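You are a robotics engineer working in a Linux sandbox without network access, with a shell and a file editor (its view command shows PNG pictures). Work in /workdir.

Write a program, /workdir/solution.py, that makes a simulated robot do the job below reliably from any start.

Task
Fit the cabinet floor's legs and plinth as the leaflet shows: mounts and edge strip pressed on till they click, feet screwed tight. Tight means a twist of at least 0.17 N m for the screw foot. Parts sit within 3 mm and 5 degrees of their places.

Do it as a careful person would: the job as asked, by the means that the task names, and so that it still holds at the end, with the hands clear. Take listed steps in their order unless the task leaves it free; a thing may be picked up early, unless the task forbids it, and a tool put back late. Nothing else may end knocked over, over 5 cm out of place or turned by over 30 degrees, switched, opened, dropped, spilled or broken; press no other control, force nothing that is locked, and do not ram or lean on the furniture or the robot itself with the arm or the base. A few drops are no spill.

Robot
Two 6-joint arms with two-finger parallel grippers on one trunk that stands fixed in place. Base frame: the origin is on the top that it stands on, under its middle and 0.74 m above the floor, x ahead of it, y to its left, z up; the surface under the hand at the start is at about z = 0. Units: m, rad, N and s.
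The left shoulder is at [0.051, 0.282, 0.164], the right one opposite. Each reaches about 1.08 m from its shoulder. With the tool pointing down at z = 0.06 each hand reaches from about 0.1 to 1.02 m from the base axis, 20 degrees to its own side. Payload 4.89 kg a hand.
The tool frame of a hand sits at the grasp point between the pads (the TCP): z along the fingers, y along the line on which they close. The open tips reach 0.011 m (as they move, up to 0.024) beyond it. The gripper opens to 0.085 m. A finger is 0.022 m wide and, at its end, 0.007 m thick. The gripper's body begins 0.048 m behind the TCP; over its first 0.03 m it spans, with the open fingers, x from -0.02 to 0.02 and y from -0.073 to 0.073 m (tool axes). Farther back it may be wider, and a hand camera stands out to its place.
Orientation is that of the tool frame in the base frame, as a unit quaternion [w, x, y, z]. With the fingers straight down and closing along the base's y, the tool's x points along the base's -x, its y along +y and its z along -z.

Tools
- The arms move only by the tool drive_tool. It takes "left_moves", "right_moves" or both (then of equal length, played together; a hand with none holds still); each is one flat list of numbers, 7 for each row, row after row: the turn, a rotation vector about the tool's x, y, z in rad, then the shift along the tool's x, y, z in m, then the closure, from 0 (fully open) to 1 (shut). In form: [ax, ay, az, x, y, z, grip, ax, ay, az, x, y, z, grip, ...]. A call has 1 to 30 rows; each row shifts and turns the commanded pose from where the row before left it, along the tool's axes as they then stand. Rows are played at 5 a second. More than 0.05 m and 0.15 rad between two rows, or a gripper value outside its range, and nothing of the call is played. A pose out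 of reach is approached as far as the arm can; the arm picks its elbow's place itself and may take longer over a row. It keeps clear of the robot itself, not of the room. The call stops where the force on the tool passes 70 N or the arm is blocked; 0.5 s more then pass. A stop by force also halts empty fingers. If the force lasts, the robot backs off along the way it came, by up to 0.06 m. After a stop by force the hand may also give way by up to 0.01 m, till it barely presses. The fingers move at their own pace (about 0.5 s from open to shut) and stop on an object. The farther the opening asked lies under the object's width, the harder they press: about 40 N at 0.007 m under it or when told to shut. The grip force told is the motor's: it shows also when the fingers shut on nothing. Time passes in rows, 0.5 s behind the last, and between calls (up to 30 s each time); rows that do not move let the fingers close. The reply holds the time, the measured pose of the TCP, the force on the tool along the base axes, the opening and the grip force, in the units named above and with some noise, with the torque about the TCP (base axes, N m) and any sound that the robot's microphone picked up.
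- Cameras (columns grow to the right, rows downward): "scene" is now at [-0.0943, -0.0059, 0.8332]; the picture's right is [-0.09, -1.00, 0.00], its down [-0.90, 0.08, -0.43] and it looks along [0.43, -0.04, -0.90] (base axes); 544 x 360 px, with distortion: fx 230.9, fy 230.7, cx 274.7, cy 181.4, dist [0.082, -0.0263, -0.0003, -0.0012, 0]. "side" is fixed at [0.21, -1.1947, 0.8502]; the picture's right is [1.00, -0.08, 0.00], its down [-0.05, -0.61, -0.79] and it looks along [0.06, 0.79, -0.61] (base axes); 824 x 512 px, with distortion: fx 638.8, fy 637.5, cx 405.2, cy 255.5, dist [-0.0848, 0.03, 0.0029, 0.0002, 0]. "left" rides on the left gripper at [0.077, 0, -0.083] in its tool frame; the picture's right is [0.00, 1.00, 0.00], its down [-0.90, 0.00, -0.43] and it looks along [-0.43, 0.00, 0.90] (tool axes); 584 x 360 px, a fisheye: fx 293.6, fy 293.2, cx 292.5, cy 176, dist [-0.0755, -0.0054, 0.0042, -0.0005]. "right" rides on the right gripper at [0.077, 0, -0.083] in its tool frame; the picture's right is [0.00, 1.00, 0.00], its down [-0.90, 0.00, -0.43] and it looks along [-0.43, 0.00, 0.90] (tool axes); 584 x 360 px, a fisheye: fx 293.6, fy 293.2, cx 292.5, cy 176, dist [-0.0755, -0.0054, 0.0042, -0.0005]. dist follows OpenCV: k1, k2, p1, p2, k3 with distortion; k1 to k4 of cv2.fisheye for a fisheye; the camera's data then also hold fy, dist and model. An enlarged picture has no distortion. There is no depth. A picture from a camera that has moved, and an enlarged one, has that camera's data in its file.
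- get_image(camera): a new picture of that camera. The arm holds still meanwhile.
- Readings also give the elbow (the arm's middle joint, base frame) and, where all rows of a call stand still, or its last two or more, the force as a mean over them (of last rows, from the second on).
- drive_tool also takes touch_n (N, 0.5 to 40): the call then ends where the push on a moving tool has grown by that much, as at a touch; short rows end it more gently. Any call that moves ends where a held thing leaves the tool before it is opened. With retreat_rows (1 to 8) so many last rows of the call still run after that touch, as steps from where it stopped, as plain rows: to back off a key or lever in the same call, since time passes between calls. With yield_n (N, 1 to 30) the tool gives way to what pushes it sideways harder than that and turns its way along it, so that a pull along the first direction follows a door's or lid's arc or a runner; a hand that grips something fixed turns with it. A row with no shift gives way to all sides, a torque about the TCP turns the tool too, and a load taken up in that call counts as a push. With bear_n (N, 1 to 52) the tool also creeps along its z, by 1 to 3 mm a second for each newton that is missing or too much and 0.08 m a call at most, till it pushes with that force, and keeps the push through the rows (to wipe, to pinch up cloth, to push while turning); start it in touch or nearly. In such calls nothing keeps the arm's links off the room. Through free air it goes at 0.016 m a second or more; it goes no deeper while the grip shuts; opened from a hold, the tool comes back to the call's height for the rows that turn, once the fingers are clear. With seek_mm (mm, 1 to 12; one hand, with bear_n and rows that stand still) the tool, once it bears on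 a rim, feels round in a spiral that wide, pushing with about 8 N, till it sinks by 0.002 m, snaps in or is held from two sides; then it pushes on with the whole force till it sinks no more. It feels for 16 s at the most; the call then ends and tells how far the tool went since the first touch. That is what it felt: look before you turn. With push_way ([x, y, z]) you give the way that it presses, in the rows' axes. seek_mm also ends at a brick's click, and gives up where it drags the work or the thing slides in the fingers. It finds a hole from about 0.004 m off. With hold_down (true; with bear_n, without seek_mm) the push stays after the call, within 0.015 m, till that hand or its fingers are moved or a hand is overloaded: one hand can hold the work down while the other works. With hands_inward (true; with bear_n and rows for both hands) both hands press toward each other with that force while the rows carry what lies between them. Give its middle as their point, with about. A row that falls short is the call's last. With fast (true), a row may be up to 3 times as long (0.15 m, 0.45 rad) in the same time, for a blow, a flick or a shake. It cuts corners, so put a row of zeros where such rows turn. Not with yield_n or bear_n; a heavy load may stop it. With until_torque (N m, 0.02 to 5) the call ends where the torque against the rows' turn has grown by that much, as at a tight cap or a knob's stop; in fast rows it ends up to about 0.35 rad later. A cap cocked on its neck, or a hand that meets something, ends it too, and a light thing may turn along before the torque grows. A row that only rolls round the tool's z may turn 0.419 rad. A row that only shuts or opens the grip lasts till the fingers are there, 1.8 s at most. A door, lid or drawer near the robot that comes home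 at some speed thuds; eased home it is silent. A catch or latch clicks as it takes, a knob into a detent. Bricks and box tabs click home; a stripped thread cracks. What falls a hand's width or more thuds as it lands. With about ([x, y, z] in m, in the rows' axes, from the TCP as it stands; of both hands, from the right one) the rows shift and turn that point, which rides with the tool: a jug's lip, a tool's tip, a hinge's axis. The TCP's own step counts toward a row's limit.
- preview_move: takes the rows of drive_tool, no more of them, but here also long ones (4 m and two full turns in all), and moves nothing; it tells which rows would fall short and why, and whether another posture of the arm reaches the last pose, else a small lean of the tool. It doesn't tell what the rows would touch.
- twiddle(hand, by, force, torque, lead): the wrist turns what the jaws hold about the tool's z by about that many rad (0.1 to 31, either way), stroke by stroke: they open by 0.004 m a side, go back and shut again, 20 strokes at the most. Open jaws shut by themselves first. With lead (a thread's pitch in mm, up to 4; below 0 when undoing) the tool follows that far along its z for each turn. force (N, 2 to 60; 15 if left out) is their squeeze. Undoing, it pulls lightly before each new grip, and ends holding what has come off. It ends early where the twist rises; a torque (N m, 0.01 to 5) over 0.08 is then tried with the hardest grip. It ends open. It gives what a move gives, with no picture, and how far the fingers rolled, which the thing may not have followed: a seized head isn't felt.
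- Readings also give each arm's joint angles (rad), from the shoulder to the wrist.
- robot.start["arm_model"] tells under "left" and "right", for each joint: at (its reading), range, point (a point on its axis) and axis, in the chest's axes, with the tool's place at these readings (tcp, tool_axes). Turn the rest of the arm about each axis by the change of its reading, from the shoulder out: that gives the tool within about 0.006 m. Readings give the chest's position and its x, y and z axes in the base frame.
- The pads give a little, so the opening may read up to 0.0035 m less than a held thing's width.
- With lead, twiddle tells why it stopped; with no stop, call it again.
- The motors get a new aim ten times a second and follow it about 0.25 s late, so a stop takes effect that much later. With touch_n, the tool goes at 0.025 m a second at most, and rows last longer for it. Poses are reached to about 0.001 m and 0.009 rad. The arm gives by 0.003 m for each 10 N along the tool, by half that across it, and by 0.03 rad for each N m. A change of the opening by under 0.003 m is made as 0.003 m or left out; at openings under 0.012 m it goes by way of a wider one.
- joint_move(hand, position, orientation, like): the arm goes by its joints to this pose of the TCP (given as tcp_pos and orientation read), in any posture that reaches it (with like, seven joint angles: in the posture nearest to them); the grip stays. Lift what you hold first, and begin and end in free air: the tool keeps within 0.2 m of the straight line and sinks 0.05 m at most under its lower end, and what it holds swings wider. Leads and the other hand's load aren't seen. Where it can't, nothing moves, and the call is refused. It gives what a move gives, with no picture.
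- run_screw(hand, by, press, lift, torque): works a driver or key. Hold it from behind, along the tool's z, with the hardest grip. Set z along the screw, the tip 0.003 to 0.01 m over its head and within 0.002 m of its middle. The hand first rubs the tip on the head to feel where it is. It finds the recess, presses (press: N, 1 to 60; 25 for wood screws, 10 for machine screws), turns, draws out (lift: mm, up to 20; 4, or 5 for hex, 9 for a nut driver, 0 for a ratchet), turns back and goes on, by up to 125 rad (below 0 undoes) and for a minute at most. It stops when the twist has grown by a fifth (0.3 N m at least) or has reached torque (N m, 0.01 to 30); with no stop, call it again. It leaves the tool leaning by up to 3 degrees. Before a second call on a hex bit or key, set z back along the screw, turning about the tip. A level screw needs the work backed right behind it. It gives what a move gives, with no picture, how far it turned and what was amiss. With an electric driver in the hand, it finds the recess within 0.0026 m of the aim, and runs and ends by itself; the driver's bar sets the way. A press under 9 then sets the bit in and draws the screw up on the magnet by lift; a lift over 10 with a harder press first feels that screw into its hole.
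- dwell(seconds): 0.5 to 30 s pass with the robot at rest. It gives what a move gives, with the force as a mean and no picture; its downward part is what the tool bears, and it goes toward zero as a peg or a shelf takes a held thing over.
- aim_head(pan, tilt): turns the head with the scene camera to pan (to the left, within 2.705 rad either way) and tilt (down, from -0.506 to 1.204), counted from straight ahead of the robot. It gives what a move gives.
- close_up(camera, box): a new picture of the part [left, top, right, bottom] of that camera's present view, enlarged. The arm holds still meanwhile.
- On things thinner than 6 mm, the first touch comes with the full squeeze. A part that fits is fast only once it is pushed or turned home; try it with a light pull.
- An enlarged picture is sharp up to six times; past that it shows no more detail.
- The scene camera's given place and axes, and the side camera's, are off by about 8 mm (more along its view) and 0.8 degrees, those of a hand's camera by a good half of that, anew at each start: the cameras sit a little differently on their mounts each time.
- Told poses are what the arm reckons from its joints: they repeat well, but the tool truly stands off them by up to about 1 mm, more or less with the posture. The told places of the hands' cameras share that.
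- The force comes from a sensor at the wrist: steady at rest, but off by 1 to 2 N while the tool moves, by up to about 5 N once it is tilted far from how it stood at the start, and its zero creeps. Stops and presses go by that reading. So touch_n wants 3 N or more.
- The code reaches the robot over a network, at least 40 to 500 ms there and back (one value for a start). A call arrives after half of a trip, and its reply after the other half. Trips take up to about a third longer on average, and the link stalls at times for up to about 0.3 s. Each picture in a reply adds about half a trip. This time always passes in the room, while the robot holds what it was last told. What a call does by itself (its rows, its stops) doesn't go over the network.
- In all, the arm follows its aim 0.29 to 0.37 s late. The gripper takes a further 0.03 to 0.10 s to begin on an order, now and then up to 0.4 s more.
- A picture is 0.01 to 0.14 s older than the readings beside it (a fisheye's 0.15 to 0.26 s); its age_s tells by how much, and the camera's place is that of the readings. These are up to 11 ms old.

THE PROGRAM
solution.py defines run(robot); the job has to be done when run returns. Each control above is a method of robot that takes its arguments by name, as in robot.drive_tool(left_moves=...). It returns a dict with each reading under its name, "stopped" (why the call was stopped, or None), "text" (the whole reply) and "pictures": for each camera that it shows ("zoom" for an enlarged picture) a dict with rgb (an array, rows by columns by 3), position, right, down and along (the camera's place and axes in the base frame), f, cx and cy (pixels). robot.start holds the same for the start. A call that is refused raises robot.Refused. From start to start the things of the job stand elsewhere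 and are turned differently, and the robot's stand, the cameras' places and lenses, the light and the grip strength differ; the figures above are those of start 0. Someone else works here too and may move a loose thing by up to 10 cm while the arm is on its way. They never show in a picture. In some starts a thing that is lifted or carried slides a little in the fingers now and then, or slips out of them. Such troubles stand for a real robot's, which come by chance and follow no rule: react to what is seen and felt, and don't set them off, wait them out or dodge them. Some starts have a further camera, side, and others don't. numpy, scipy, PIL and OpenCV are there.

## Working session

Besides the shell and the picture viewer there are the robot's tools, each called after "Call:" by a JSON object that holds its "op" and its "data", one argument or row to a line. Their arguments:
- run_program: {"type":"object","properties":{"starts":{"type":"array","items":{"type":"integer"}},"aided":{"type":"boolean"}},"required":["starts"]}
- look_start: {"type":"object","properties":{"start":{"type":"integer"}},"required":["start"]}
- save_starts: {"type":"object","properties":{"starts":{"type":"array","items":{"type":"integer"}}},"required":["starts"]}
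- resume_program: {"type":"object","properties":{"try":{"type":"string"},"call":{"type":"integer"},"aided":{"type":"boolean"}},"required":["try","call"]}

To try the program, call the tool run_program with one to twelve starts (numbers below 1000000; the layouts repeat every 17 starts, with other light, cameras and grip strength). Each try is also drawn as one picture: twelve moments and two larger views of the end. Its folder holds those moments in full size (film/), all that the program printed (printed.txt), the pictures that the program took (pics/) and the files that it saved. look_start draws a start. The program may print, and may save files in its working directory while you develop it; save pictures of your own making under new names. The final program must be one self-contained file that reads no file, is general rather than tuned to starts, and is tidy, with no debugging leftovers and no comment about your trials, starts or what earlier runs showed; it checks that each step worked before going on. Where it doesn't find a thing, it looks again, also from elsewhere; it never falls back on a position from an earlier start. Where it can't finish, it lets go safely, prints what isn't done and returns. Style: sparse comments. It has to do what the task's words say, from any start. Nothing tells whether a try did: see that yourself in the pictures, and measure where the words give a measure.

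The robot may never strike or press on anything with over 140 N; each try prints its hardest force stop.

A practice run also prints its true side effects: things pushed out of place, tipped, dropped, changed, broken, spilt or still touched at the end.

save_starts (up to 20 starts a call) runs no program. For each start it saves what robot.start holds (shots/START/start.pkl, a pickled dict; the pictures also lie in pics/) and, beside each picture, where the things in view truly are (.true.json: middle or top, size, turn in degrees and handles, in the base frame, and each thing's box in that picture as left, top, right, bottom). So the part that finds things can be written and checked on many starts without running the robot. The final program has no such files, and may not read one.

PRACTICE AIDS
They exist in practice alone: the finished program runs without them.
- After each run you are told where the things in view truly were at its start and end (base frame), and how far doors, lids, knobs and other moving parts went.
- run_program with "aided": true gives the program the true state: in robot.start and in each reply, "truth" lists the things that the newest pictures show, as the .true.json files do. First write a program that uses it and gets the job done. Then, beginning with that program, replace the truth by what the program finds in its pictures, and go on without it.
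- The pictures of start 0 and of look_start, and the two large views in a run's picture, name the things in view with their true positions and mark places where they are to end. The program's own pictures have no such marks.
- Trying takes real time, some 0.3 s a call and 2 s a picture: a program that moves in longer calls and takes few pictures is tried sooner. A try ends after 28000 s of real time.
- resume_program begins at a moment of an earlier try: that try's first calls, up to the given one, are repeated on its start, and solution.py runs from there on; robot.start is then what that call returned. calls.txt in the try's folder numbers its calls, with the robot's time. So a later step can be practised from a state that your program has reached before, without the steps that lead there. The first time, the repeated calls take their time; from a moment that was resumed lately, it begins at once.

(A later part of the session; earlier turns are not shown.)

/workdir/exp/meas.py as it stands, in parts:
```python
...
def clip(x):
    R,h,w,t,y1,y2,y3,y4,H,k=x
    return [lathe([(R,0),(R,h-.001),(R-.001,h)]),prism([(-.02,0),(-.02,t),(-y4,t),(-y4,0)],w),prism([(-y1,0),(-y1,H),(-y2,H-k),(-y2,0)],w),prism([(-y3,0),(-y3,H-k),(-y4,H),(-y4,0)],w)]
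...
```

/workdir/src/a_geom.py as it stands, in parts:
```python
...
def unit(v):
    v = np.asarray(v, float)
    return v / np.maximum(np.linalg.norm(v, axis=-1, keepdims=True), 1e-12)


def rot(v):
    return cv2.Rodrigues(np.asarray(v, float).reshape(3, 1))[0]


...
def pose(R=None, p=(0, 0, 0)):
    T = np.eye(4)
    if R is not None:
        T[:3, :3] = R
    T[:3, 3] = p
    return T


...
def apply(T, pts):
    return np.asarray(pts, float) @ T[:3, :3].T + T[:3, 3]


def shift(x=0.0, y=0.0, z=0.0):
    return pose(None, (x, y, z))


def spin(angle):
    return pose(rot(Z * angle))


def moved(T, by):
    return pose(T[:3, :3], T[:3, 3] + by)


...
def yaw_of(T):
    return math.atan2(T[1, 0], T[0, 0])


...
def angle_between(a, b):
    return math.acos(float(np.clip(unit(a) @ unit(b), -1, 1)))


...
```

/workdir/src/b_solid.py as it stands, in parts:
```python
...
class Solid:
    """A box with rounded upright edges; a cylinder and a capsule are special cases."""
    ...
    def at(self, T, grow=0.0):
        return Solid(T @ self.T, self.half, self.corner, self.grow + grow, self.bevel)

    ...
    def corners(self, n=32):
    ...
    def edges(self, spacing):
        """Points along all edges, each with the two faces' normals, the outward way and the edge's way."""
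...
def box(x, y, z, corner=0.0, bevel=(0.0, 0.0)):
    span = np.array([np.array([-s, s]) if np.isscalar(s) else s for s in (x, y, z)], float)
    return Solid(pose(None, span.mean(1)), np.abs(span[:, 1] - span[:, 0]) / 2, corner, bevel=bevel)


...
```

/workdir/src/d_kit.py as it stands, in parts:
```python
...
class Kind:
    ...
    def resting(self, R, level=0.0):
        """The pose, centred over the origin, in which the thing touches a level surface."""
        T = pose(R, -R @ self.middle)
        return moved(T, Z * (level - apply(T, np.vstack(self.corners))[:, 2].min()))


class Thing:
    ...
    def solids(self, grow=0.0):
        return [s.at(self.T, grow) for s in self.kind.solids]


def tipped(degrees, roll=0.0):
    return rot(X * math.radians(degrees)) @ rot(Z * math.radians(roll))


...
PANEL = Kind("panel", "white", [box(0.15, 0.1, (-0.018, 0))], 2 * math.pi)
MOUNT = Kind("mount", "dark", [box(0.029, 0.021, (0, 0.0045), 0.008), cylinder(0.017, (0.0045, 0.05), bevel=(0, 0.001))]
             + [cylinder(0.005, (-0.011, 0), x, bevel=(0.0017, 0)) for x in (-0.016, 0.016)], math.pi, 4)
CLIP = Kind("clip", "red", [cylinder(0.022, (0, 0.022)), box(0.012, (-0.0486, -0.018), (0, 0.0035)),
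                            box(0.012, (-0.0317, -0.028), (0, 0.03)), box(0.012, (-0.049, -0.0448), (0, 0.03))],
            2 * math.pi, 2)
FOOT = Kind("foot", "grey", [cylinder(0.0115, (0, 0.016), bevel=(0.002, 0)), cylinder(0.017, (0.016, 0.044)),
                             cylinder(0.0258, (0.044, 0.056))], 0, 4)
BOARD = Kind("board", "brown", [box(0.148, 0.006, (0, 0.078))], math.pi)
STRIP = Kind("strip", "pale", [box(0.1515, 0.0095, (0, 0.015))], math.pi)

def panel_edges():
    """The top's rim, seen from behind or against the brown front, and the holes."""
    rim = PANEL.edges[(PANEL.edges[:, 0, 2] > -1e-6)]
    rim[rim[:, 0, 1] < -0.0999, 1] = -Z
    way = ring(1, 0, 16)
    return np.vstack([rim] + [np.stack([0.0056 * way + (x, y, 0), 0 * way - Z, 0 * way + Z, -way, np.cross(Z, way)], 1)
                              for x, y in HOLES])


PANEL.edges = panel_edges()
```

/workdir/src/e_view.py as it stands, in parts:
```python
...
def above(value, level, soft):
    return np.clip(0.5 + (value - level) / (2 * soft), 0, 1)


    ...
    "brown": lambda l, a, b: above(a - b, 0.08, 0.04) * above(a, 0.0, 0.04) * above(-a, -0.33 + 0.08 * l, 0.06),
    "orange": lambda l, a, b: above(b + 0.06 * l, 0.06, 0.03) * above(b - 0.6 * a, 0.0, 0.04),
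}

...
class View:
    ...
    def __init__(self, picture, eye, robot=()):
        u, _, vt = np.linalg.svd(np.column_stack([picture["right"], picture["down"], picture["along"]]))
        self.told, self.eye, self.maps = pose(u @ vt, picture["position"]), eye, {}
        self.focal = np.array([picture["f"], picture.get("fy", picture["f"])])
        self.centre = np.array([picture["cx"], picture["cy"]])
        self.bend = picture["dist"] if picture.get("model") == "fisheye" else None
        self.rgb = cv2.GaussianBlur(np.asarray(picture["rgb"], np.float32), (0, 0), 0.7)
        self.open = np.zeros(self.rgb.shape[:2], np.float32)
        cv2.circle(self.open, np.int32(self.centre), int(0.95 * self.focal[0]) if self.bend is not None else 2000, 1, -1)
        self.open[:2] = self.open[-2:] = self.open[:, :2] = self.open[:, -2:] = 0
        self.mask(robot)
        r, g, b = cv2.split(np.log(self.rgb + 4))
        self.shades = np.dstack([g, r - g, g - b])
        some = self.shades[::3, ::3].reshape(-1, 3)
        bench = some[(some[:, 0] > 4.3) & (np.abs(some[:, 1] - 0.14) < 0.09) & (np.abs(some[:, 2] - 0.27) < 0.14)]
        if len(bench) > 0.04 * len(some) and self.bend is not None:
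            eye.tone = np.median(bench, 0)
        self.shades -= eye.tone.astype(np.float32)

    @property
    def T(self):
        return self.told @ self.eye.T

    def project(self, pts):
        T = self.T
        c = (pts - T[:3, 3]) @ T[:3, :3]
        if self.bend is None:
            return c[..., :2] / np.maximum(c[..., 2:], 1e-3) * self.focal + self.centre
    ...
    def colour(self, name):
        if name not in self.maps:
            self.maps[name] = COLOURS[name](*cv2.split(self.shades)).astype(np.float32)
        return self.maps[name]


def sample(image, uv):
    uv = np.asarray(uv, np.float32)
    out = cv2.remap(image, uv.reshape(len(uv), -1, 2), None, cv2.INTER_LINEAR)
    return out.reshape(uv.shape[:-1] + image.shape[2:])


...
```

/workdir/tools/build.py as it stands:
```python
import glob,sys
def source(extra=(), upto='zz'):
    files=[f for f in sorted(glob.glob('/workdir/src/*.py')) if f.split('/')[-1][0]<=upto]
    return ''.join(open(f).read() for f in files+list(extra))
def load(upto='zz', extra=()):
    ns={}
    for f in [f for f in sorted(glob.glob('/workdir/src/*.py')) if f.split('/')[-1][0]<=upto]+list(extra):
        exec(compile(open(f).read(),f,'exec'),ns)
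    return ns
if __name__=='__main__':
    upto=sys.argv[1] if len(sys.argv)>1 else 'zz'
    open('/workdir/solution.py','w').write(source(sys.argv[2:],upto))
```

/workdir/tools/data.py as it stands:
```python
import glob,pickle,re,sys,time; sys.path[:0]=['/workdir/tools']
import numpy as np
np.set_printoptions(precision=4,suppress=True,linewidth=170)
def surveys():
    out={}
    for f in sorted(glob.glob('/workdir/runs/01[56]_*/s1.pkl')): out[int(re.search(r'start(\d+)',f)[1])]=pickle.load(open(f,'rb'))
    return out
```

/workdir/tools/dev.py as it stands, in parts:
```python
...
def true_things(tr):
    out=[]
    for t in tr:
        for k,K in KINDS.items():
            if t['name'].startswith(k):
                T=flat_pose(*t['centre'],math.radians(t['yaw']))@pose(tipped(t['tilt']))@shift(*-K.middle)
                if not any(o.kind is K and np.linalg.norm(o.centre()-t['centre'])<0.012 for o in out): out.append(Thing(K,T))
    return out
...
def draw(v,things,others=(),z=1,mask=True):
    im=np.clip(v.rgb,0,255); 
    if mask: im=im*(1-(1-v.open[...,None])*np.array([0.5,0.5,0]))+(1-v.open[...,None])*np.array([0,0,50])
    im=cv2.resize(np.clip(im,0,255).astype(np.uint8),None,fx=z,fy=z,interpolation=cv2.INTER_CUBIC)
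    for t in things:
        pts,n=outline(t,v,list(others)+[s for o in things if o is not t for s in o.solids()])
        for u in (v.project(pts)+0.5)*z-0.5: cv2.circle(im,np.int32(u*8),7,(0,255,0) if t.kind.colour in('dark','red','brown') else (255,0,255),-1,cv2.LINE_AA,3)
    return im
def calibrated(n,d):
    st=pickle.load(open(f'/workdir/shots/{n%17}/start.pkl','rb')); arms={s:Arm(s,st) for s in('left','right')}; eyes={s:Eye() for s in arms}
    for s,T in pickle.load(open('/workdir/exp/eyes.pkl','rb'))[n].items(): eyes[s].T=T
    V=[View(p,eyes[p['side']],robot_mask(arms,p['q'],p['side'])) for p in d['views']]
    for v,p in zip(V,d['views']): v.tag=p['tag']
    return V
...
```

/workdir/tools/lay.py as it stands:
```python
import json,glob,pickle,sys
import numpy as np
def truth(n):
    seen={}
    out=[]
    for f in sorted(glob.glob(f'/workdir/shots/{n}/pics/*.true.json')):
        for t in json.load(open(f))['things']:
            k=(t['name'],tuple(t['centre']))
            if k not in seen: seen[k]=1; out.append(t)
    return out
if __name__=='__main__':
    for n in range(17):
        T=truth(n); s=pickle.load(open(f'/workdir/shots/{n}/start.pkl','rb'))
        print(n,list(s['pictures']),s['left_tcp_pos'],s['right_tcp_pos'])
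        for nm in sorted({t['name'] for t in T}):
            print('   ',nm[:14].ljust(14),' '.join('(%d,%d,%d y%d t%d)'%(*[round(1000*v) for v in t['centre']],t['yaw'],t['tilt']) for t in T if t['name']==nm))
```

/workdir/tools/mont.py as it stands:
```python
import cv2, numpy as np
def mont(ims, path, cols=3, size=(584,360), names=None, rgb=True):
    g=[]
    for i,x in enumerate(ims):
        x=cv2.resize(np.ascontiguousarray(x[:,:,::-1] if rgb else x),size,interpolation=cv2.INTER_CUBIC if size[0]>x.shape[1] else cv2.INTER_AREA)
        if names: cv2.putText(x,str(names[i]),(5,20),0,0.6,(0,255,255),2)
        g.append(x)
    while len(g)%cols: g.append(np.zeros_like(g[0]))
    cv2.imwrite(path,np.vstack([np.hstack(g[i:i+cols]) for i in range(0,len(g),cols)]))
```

View /workdir/v/a.png

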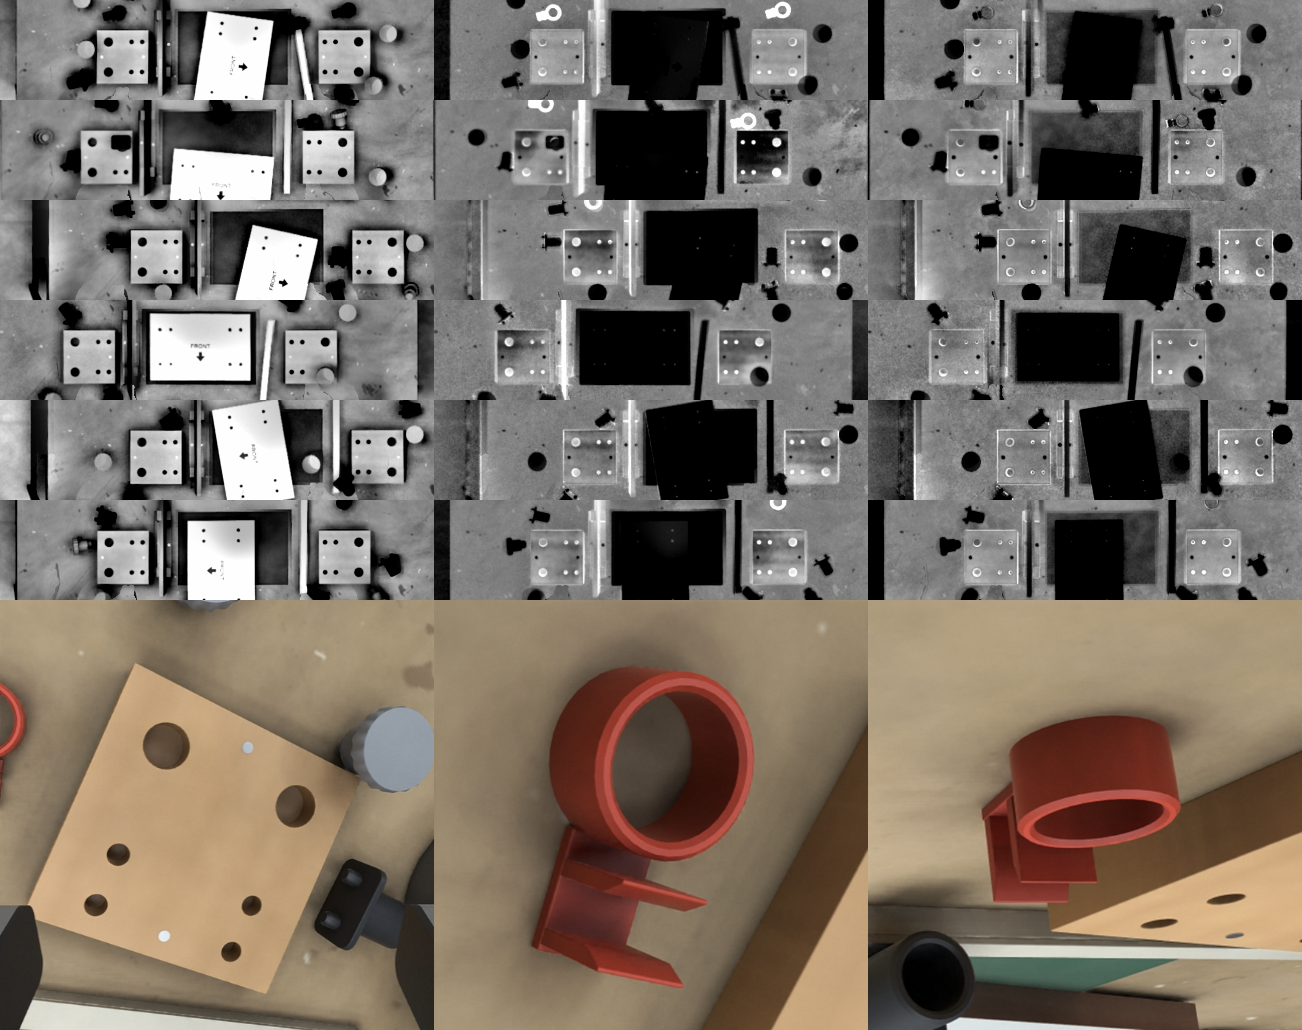

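```bash
cd /workdir && python - <<'EOF'
s=open('src/e_view.py').read()
old=s[s.index("        r, g, b = cv2.split(np.log(self.rgb + 4))"):s.index("    @property")]
new='''        r, g, b = cv2.split(np.log(self.rgb + 4))
        self.shades = np.dstack([g, r - g, g - b])
        some = self.shades[2::4, 2::4]
        bench = (np.abs(some - (5.1, 0.14, 0.27)) < (0.7, 0.09, 0.14)).all(2)
        if bench.mean() > 0.04 and self.bend is not None:
            eye.tone = np.median(some[bench], 0)
        self.shades -= eye.tone.astype(np.float32)
        spread = lambda m: cv2.GaussianBlur(m.astype(np.float32), (0, 0), self.focal[0] / 28)
        self.shades[..., 0] -= cv2.resize(spread(some[..., 0] * bench) / (spread(bench) + 0.02), g.shape[::-1])

'''
s=s.replace(old,new)
s=s.replace('''    "orange": lambda l, a, b: above(b + 0.06 * l, 0.06, 0.03) * above(b - 0.6 * a, 0.0, 0.04),
''','''    "wood": lambda l, a, b: above(l, 0.06, 0.06) * above(b, -0.09, 0.04),
    "blue": lambda l, a, b: above(-b, 0.42, 0.08),
''')
open('src/e_view.py','w').write(s)
s=open('src/d_kit.py').read()
s=s.replace('''

def panel_edges''','''BLOCK = Kind("block", "wood", [box(0.079, 0.079, (0, 0.024))], math.pi / 2, 2)
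CARTON = Kind("carton", "pale", [box(0.055, 0.04, (0, 0.06))], math.pi)
LEAFLET = Kind("leaflet", "pale", [box(0.21, 0.002, (0, 0.297)).at(pose(tipped(-27), (0, -0.0965, 0)))], 2 * math.pi)
STAND = [box(0.155, 0.024, (-0.008, 0.02))]
PROP = [box(0.21, (0.02, 0.1), (0, 0.2)), box(0.21, (-0.03, 0.1), (0, 0.12)), box(0.21, (-0.08, 0.1), (0, 0.03))]

# The ways in which each thing may lie, the usual ones first.
PANEL.rests = [PANEL.resting(np.eye(3), 0.003)]
BOARD.rests = [BOARD.resting(np.eye(3), 0.008)]
FOOT.rests += [FOOT.resting(tipped(72)), FOOT.resting(tipped(180))]
MOUNT.rests = [MOUNT.resting(tipped(95)), MOUNT.resting(tipped(0), 0.013), MOUNT.resting(tipped(32)),
               MOUNT.resting(tipped(105, 90)), MOUNT.resting(tipped(180)), MOUNT.resting(tipped(90), 0.011)]
CLIP.rests += [CLIP.resting(tipped(172)), CLIP.resting(tipped(90) @ rot(Z * 1.37)), CLIP.resting(tipped(90) @ rot(Z * -1.37))]


def panel_edges''')
s=s.replace('''PANEL.edges = panel_edges()''','''PANEL.edges = panel_edges()
BLOCK.edges = BLOCK.edges[BLOCK.edges[:, 0, 2] > 0.0239]
BLOCK.edges[:, 1:3] = Z, -Z''')
open('src/d_kit.py','w').write(s)
EOF
cat > src/g_find.py <<'EOF'


# ---------------------------------------------------------------- finding things by their silhouettes

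class Layers:
    """What the views show of one colour, laid on a level grid through the height of a kind of thing."""

    def __init__(self, kind, views, known, centre, span):
        self.kind, self.cell = kind, min(0.0015 + kind.radius / 50, 0.006) * (1.5 if np.max(span) > 0.3 else 1)
        self.centre = np.array([*centre[:2], apply(kind.rests[0], kind.middle)[2]])
        self.half = int((1.5 * kind.radius + 0.015) / self.cell)
        self.steps = [np.arange(-n, n + 1) * self.cell for n in np.int32(np.broadcast_to(span, 2) / self.cell)]
        x, y = np.meshgrid(*(np.arange(-n, n + 1) * self.cell for n in (len(s) // 2 + self.half for s in self.steps)))
        grid = self.centre + np.dstack([x, y, 0 * x])
        known = [t for t in known if t.kind is not BLOCK and (t.kind is not PANEL or kind.colour not in ("dark", "red"))]
        self.layers = []
        for view in views:
            camera, uv = view.T[:3, 3], view.project(grid)
            if camera[2] < 2 * self.centre[2] + 0.05:
                continue
            far = np.linalg.norm(grid - camera, axis=2)
            weight = sample(view.open, uv) * above((camera[2] - self.centre[2]) / far, 0.45, 0.1) * 0.4 / far
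            weight = (weight * (self.shadow(known, camera, x.shape, 1) == 0)).astype(np.float32)
            if weight.max() > 0.1:
                self.layers.append((camera, weight, weight * sample(view.colour(kind.colour), uv)))

    def shadow(self, things, camera, shape, grow=0):
        mask = np.zeros(shape, np.uint8)
        for thing in things:
            for pts in thing.kind.corners:
                p = apply(thing.T, pts) - camera
                p = camera + p * ((self.centre[2] - camera[2]) / np.minimum(p[:, 2:], -0.03))
                p = (p - self.centre)[:, :2] / self.cell + (shape[1] // 2, shape[0] // 2)
                cv2.fillConvexPoly(mask, cv2.convexHull(np.int32(p * 16)), 255, cv2.LINE_8, 4)
        return cv2.dilate(mask, None, iterations=grow) if grow else mask

    def merge(self):
        weight, shown = (sum(layer[k] for layer in self.layers) for k in (1, 2))
        seen = np.minimum(weight / 0.5, 1)
        self.layers = [(self.centre + 100 * Z, seen, seen * (shown / (weight + 1e-6)) ** 2)]

    def overlap(self, T):
        """For each shift of the pose over the grid, how well the silhouettes cover the colour, from 0 to 1."""
        thing, size = Thing(self.kind, moved(T, self.centre * (1, 1, 0))), 2 * self.half + 1
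        rim = cv2.getStructuringElement(cv2.MORPH_ELLIPSE, (2 * int((0.008 + self.kind.radius / 20) / self.cell) + 1,) * 2)
        both = either = least = 0
        for camera, weight, shown in self.layers:
            mask = self.shadow([thing], camera, (size, size)).astype(np.float32) / 255
            both = both + cv2.matchTemplate(shown, mask, cv2.TM_CCORR)
            either = either + cv2.matchTemplate(weight, mask, cv2.TM_CCORR)
            either = either + cv2.matchTemplate(shown, cv2.dilate(mask, rim) - mask, cv2.TM_CCORR)
            least += 0.5 * mask.sum() / len(self.layers)
        return both / np.maximum(either, least + 1)

    def placed(self, T, scores):
        row, col = np.unravel_index(scores.argmax(), scores.shape)
        return moved(T, (self.centre[0] + self.steps[0][col], self.centre[1] + self.steps[1][row], 0))


def turned(kind, rests, arc):
    """The rests at headings so close that the thing's ends move by arc from one to the next."""
    out = []
    for rest in rests:
        period = kind.period if abs(rest[2, 2]) > 0.999 else 2 * math.pi
        n = max(1, round(period * kind.radius / arc))
        out += [spin(period * k / n) @ rest for k in range(n)]
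    return out


def spots(kind, views, known, centre=(0.36, 0), span=(0.46, 0.8)):
    """Likely poses of a kind of thing, the best first."""
    layers = Layers(kind, views, known, centre, span)
    if not layers.layers:
        return []
    layers.merge()
    poses = turned(kind, kind.rests[:1], 0.04 if kind.radius < 0.1 or kind is LEAFLET else 0.012)
    scores, out = np.array([layers.overlap(T) for T in poses]), []
    while scores.max() > 0.12 and len(out) < kind.count + 4:
        best = np.unravel_index(scores.argmax(), scores.shape)
        out.append(layers.placed(poses[best[0]], scores[best[0]]))
        n = int(min(kind.radius * 0.9, 0.08) / layers.cell)
        scores[:, max(0, best[1] - n):best[1] + n, max(0, best[2] - n):best[2] + n] = 0
    return out


def match(kind, views, known, T):
    """The score and pose that best explain the silhouettes near a likely pose."""
    small, score = kind.radius < 0.05, 0.0
    for _ in range(1 if small else 3):
        centre = apply(T, kind.middle)
        layers = Layers(kind, views, known, centre, 0.015 + kind.radius / 5)
        if not layers.layers:
            break
        poses = turned(kind, kind.rests, 0.013) if small else [
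            spin(yaw_of(T) + k * layers.cell / kind.radius * (3 if kind is LEAFLET else 1)) @ kind.rests[0] for k in range(-3, 4)]
        scores = [layers.overlap(P) for P in poses]
        best = int(np.argmax([s.max() for s in scores]))
        score, T = scores[best].max(), layers.placed(poses[best], scores[best])
    return score, T
EOF
cat > exp/t3.py <<'EOF'
import sys; sys.path[:0]=['tools']
from dev import *
D=surveys()
for n in map(int,sys.argv[1:]):
    d=D[n]; V=calibrated(n,d); V=[v for v in V if v.tag=='survey']; TH=true_things(d['truth']); known=[]; print('start',n)
    for kind in (PANEL,BOARD,LEAFLET,BLOCK,STRIP,MOUNT,CLIP,FOOT,CARTON):
        t=time.time(); c=sorted([match(kind,V,known,T) for T in spots(kind,V,known)],key=lambda c:-c[0]); o=[]; k=0
        for sc,T in c:
            th=Thing(kind,T); tr=[u for u in TH if u.kind is kind]
            if any(u.kind is kind and np.linalg.norm(u.centre()-th.centre())<0.03 for u in known): continue
            if k<kind.count: known.append(th)
            k+=1
            if k>kind.count+1: break
            if tr:
                u=min(tr,key=lambda u:np.linalg.norm(u.centre()-th.centre())); e=np.linalg.norm(u.centre()-th.centre())*1000
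                o.append('%.2f'%sc+(':%d/%d'%(e,np.degrees(angle_between(u.T[:3,2],T[:3,2]))) if e<30 else ':X'))
            else: o.append('%.2f:(%d,%d,%d)'%(sc,*th.centre()[:2]*1000,np.degrees(yaw_of(T))))
        print('  ',kind.name,'%.1fs'%(time.time()-t),' '.join(o),[ (t['centre'][:2],t['yaw']) for t in d['truth'] if kind.name in t['name']][:1] if not tr else '')
    mont([draw(V[i],known,mask=False) for i in range(6)],'v/a.png',2)
EOF
python exp/t3.py 0 6 9
```

```text
start 0
   panel 1.9s 0.92:2/0 0.87:X 
   board 1.7s 0.86:0/0 
   leaflet 1.9s 0.88:(224,678,0) 0.80:(390,-720,0) [([0.638, -0.111], -95.0)]
   block 1.8s 0.78:(298,279,0) 0.71:(300,-384,0) 0.44:(-20,513,65) []
   strip 1.6s 0.68:X 0.64:X 
   mount 5.8s 0.72:0/6 0.64:4/6 0.60:23/95 0.58:1/3 0.41:X 
   clip 4.4s 0.66:0/0 0.65:1/0 
   foot 1.4s 0.73:1/0 0.72:2/0 0.72:1/0 0.70:3/0 0.57:X 
   carton 1.1s 0.89:(29,-742,-2) 0.85:(480,658,90) [([0.71, -0.6], -98.0)]
start 6
   panel 1.9s 0.90:3/0 0.85:X 
   board 1.7s 0.87:3/0 0.49:X 
   leaflet 1.9s 0.88:(294,624,0) 0.88:(215,624,0) [([0.601, -0.079], -97.0)]
   block 1.8s 0.78:(247,228,1) 0.67:(251,-438,1) 0.61:(412,33,-5) []
   strip 1.5s 0.76:X 0.58:X 
   mount 6.4s 0.76:23/95 0.69:0/3 0.65:2/4 0.56:13/7 0.14:X 
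   clip 4.3s 0.67:0/0 0.62:0/0 
   foot 1.2s 0.76:1/3 0.75:0/75 0.65:X 0.63:X 0.59:X 
   carton 1.1s 0.81:(176,-792,2) 0.80:(773,237,103) [([0.66, -0.65], -98.0)]
start 9
   panel 1.8s 0.93:2/1 0.86:X 
   board 1.6s 0.84:0/0 
   leaflet 1.9s 0.88:(402,720,0) 0.88:(368,720,0) [([0.637, 0.03], -85.0)]
   block 1.8s 0.76:(298,-333,0) 0.66:(298,329,0) 0.59:(18,-110,78) []
   strip 1.5s 0.69:1/0 0.64:X 
   mount 6.3s 0.65:2/4 0.61:5/10 0.47:4/10 0.42:21/105 0.31:X 
   clip 4.4s 0.65:2/0 0.59:2/0 0.56:X 
   foot 1.4s 0.74:X 0.71:X 0.70:0/31 0.70:X 0.63:X 
   carton 1.1s 0.86:(128,689,0) 0.86:(38,-695,0) []
```

```bash
cd /workdir && cat > exp/t4.py <<'EOF'
import sys; sys.path[:0]=['tools']
from dev import *
D=surveys(); ims=[]; rng=np.random.default_rng(int(sys.argv[2]))
K={'m':MOUNT,'f':FOOT,'c':CLIP}[sys.argv[1]]
for n,d in D.items():
    V=calibrated(n,d); TH=[t for t in true_things(d['truth']) if t.kind is K]
    c=[(v,t) for v in V for t in TH if v.open[tuple(np.clip(v.project(t.centre()).astype(int)[::-1],0,(359,583)))]>0 and np.linalg.norm(v.T[:3,3]-t.centre())<0.6 and unit(v.T[:3,3]-t.centre())[2]>0.6]
    for i in rng.choice(len(c),4,replace=False):
        v,t=c[i]; u=v.project(t.centre()); s=0.055*v.focal[0]/np.linalg.norm(v.T[:3,3]-t.centre())
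        g=u+np.dstack(np.meshgrid(*[np.linspace(-s,s,108)]*2)); cl=np.dstack([sample(v.colour(k),g) for k in(('red','dark','grey'))])*255
        ims.append(np.hstack([sample(v.rgb,g),cl]).astype(np.uint8))
mont(ims,'v/a.png',6,(216,108))
EOF
python exp/t4.py m 0
```

```text
(no output)
```

View /workdir/v/a.png

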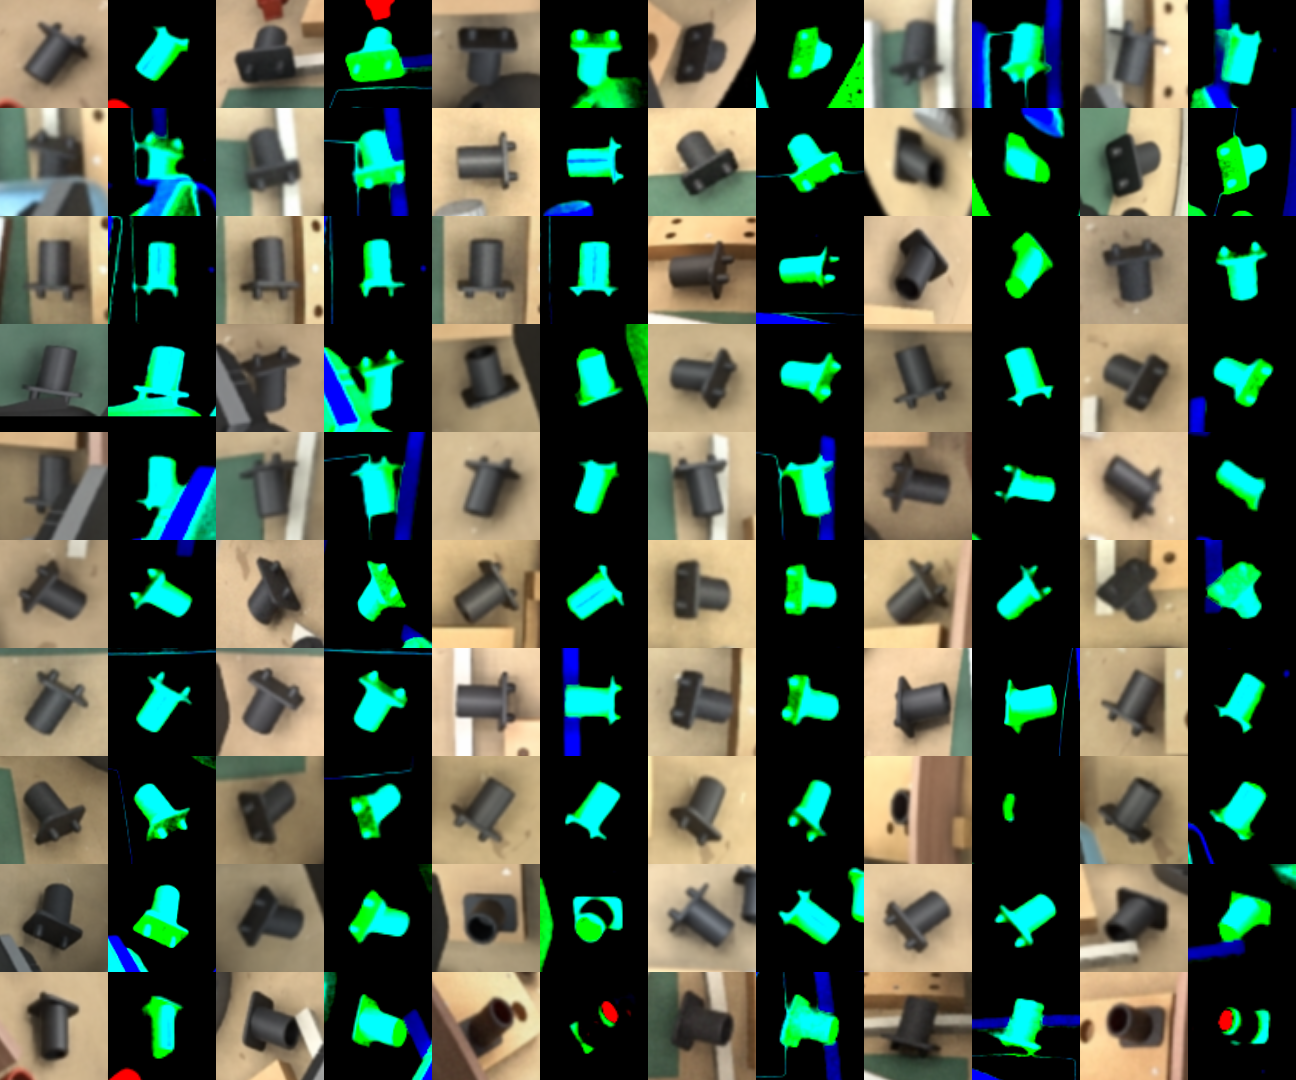

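```bash
cd /workdir && cat > exp/t5.py <<'EOF'
import sys; sys.path[:0]=['tools']
from dev import *
D=surveys(); S={}; FIT={}
for n,d in D.items():
    V=calibrated(n,d); TH=true_things(d['truth'])
    for t in TH:
        oth=[s for u in TH if u is not t for s in u.solids()]; T0=t.T.copy(); c0=t.centre()
        W=[v for v in V if np.linalg.norm(v.T[:3,3]-t.centre())<0.65 and unit(v.T[:3,3]-t.centre())[2]>0.5]
        c=fit([t],W,oth,[0.05]*3+[0.002]*3,0.004); FIT.setdefault(t.kind.name,[]).append([*(t.centre()-c0)*1000,np.degrees(angle_between(t.T[:3,2],T0[:3,2])),c[:,1].sum()/max(1,c[:,0].sum())])
        for v in W:
            def m(things):
                o=np.zeros((360*4,584*4),np.uint8)
                for u in things:
                    for s in u.solids():
                        for piece in ([s] if u.kind.radius<0.1 else [Solid(s.T@shift(x=f*s.half[0]),s.half*(0.1,1,1)) for f in np.linspace(-.9,.9,10)]):
                            cv2.fillConvexPoly(o,cv2.convexHull(np.int32((v.project(piece.corners())+.5)*4)),255)
                return cv2.resize(o,(584,360),interpolation=cv2.INTER_AREA)>150
            me=m([t]); near=cv2.dilate(me.astype(np.uint8),None,iterations=8)>0
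            front=m([u for u in TH if u is not t and (u.kind is t.kind or u.kind is BOARD or u.centre()[2]>t.centre()[2])]); ok=near&~front&(v.open>0)
            S.setdefault(t.kind.name,[]).append(np.column_stack([v.shades[ok],me[ok]]))
S={k:np.vstack(v) for k,v in S.items()}; pickle.dump(S,open('exp/pix.pkl','wb'))
for k,f in FIT.items(): f=np.array(f); print(k,len(f),'mean',f.mean(0).round(2),'sd',f.std(0).round(2),'min sup',np.sort(f[:,4])[:4].round(2))
ims=[]
for k,s in S.items():
    row=[]
    for X_,Y_,r in ((s[:,0],s[:,1]+s[:,2],[[-2.2,0.6],[-0.8,0.8]]),(s[:,1],s[:,2],[[-0.6,0.8],[-0.4,0.4]])):
        h=[np.histogram2d(X_[s[:,3]==c],Y_[s[:,3]==c],(70,40),r)[0].T[::-1] for c in(1,0)]
        p=h[0]/(h[0]+h[1]+1e-9); dens=np.log1p(h[0]+h[1])/np.log1p((h[0]+h[1]).max())
        im=cv2.resize((np.dstack([p*0,p,1-p])*dens[...,None]**0.6*255).astype(np.uint8),(420,240),interpolation=cv2.INTER_NEAREST)
        for a in np.arange(r[0][0],r[0][1],0.2): c=int(round((a-r[0][0])/(r[0][1]-r[0][0])*420)); im[::4,min(c,419)]=200; cv2.putText(im,'%.1f'%a,(c,235),0,0.3,(255,255,255))
        for a in np.arange(r[1][0],r[1][1],0.2): c=int(round((r[1][1]-a)/(r[1][1]-r[1][0])*240)); im[min(c,239),::4]=200; cv2.putText(im,'%.1f'%a,(0,c),0,0.3,(255,255,255))
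        cv2.putText(im,k,(40,15),0,0.5,(255,255,255)); row.append(im)
    ims+=row
mont(ims,'v/a.png',4,(330,220),rgb=False)
EOF
python exp/t5.py
```

```text
panel 15 mean [-0.09 -0.08 -0.3   0.16  1.  ] sd [0.69 0.6  1.22 0.12 0.  ] min sup [0.99 1.   1.   1.  ]
clip 30 mean [-0.17  0.05 -2.27  3.27  0.88] sd [1.03 1.01 1.51 1.7  0.04] min sup [0.79 0.82 0.83 0.84]
board 16 mean [ 0.06  0.26 -0.07  0.42  0.8 ] sd [1.05 0.79 1.37 0.43 0.09] min sup [0.52 0.62 0.76 0.81]
mount 60 mean [ 0.21 -0.05 -0.43  1.16  0.78] sd [0.86 0.86 1.4  1.43 0.11] min sup [0.46 0.53 0.57 0.59]
foot 60 mean [ 0.28  0.09 -0.12  2.55  0.8 ] sd [1.04 0.98 1.25 3.05 0.13] min sup [0.25 0.31 0.6  0.63]
strip 15 mean [0.27 0.02 0.07 1.9  0.88] sd [0.57 0.76 1.18 1.09 0.05] min sup [0.8  0.82 0.83 0.85]
```

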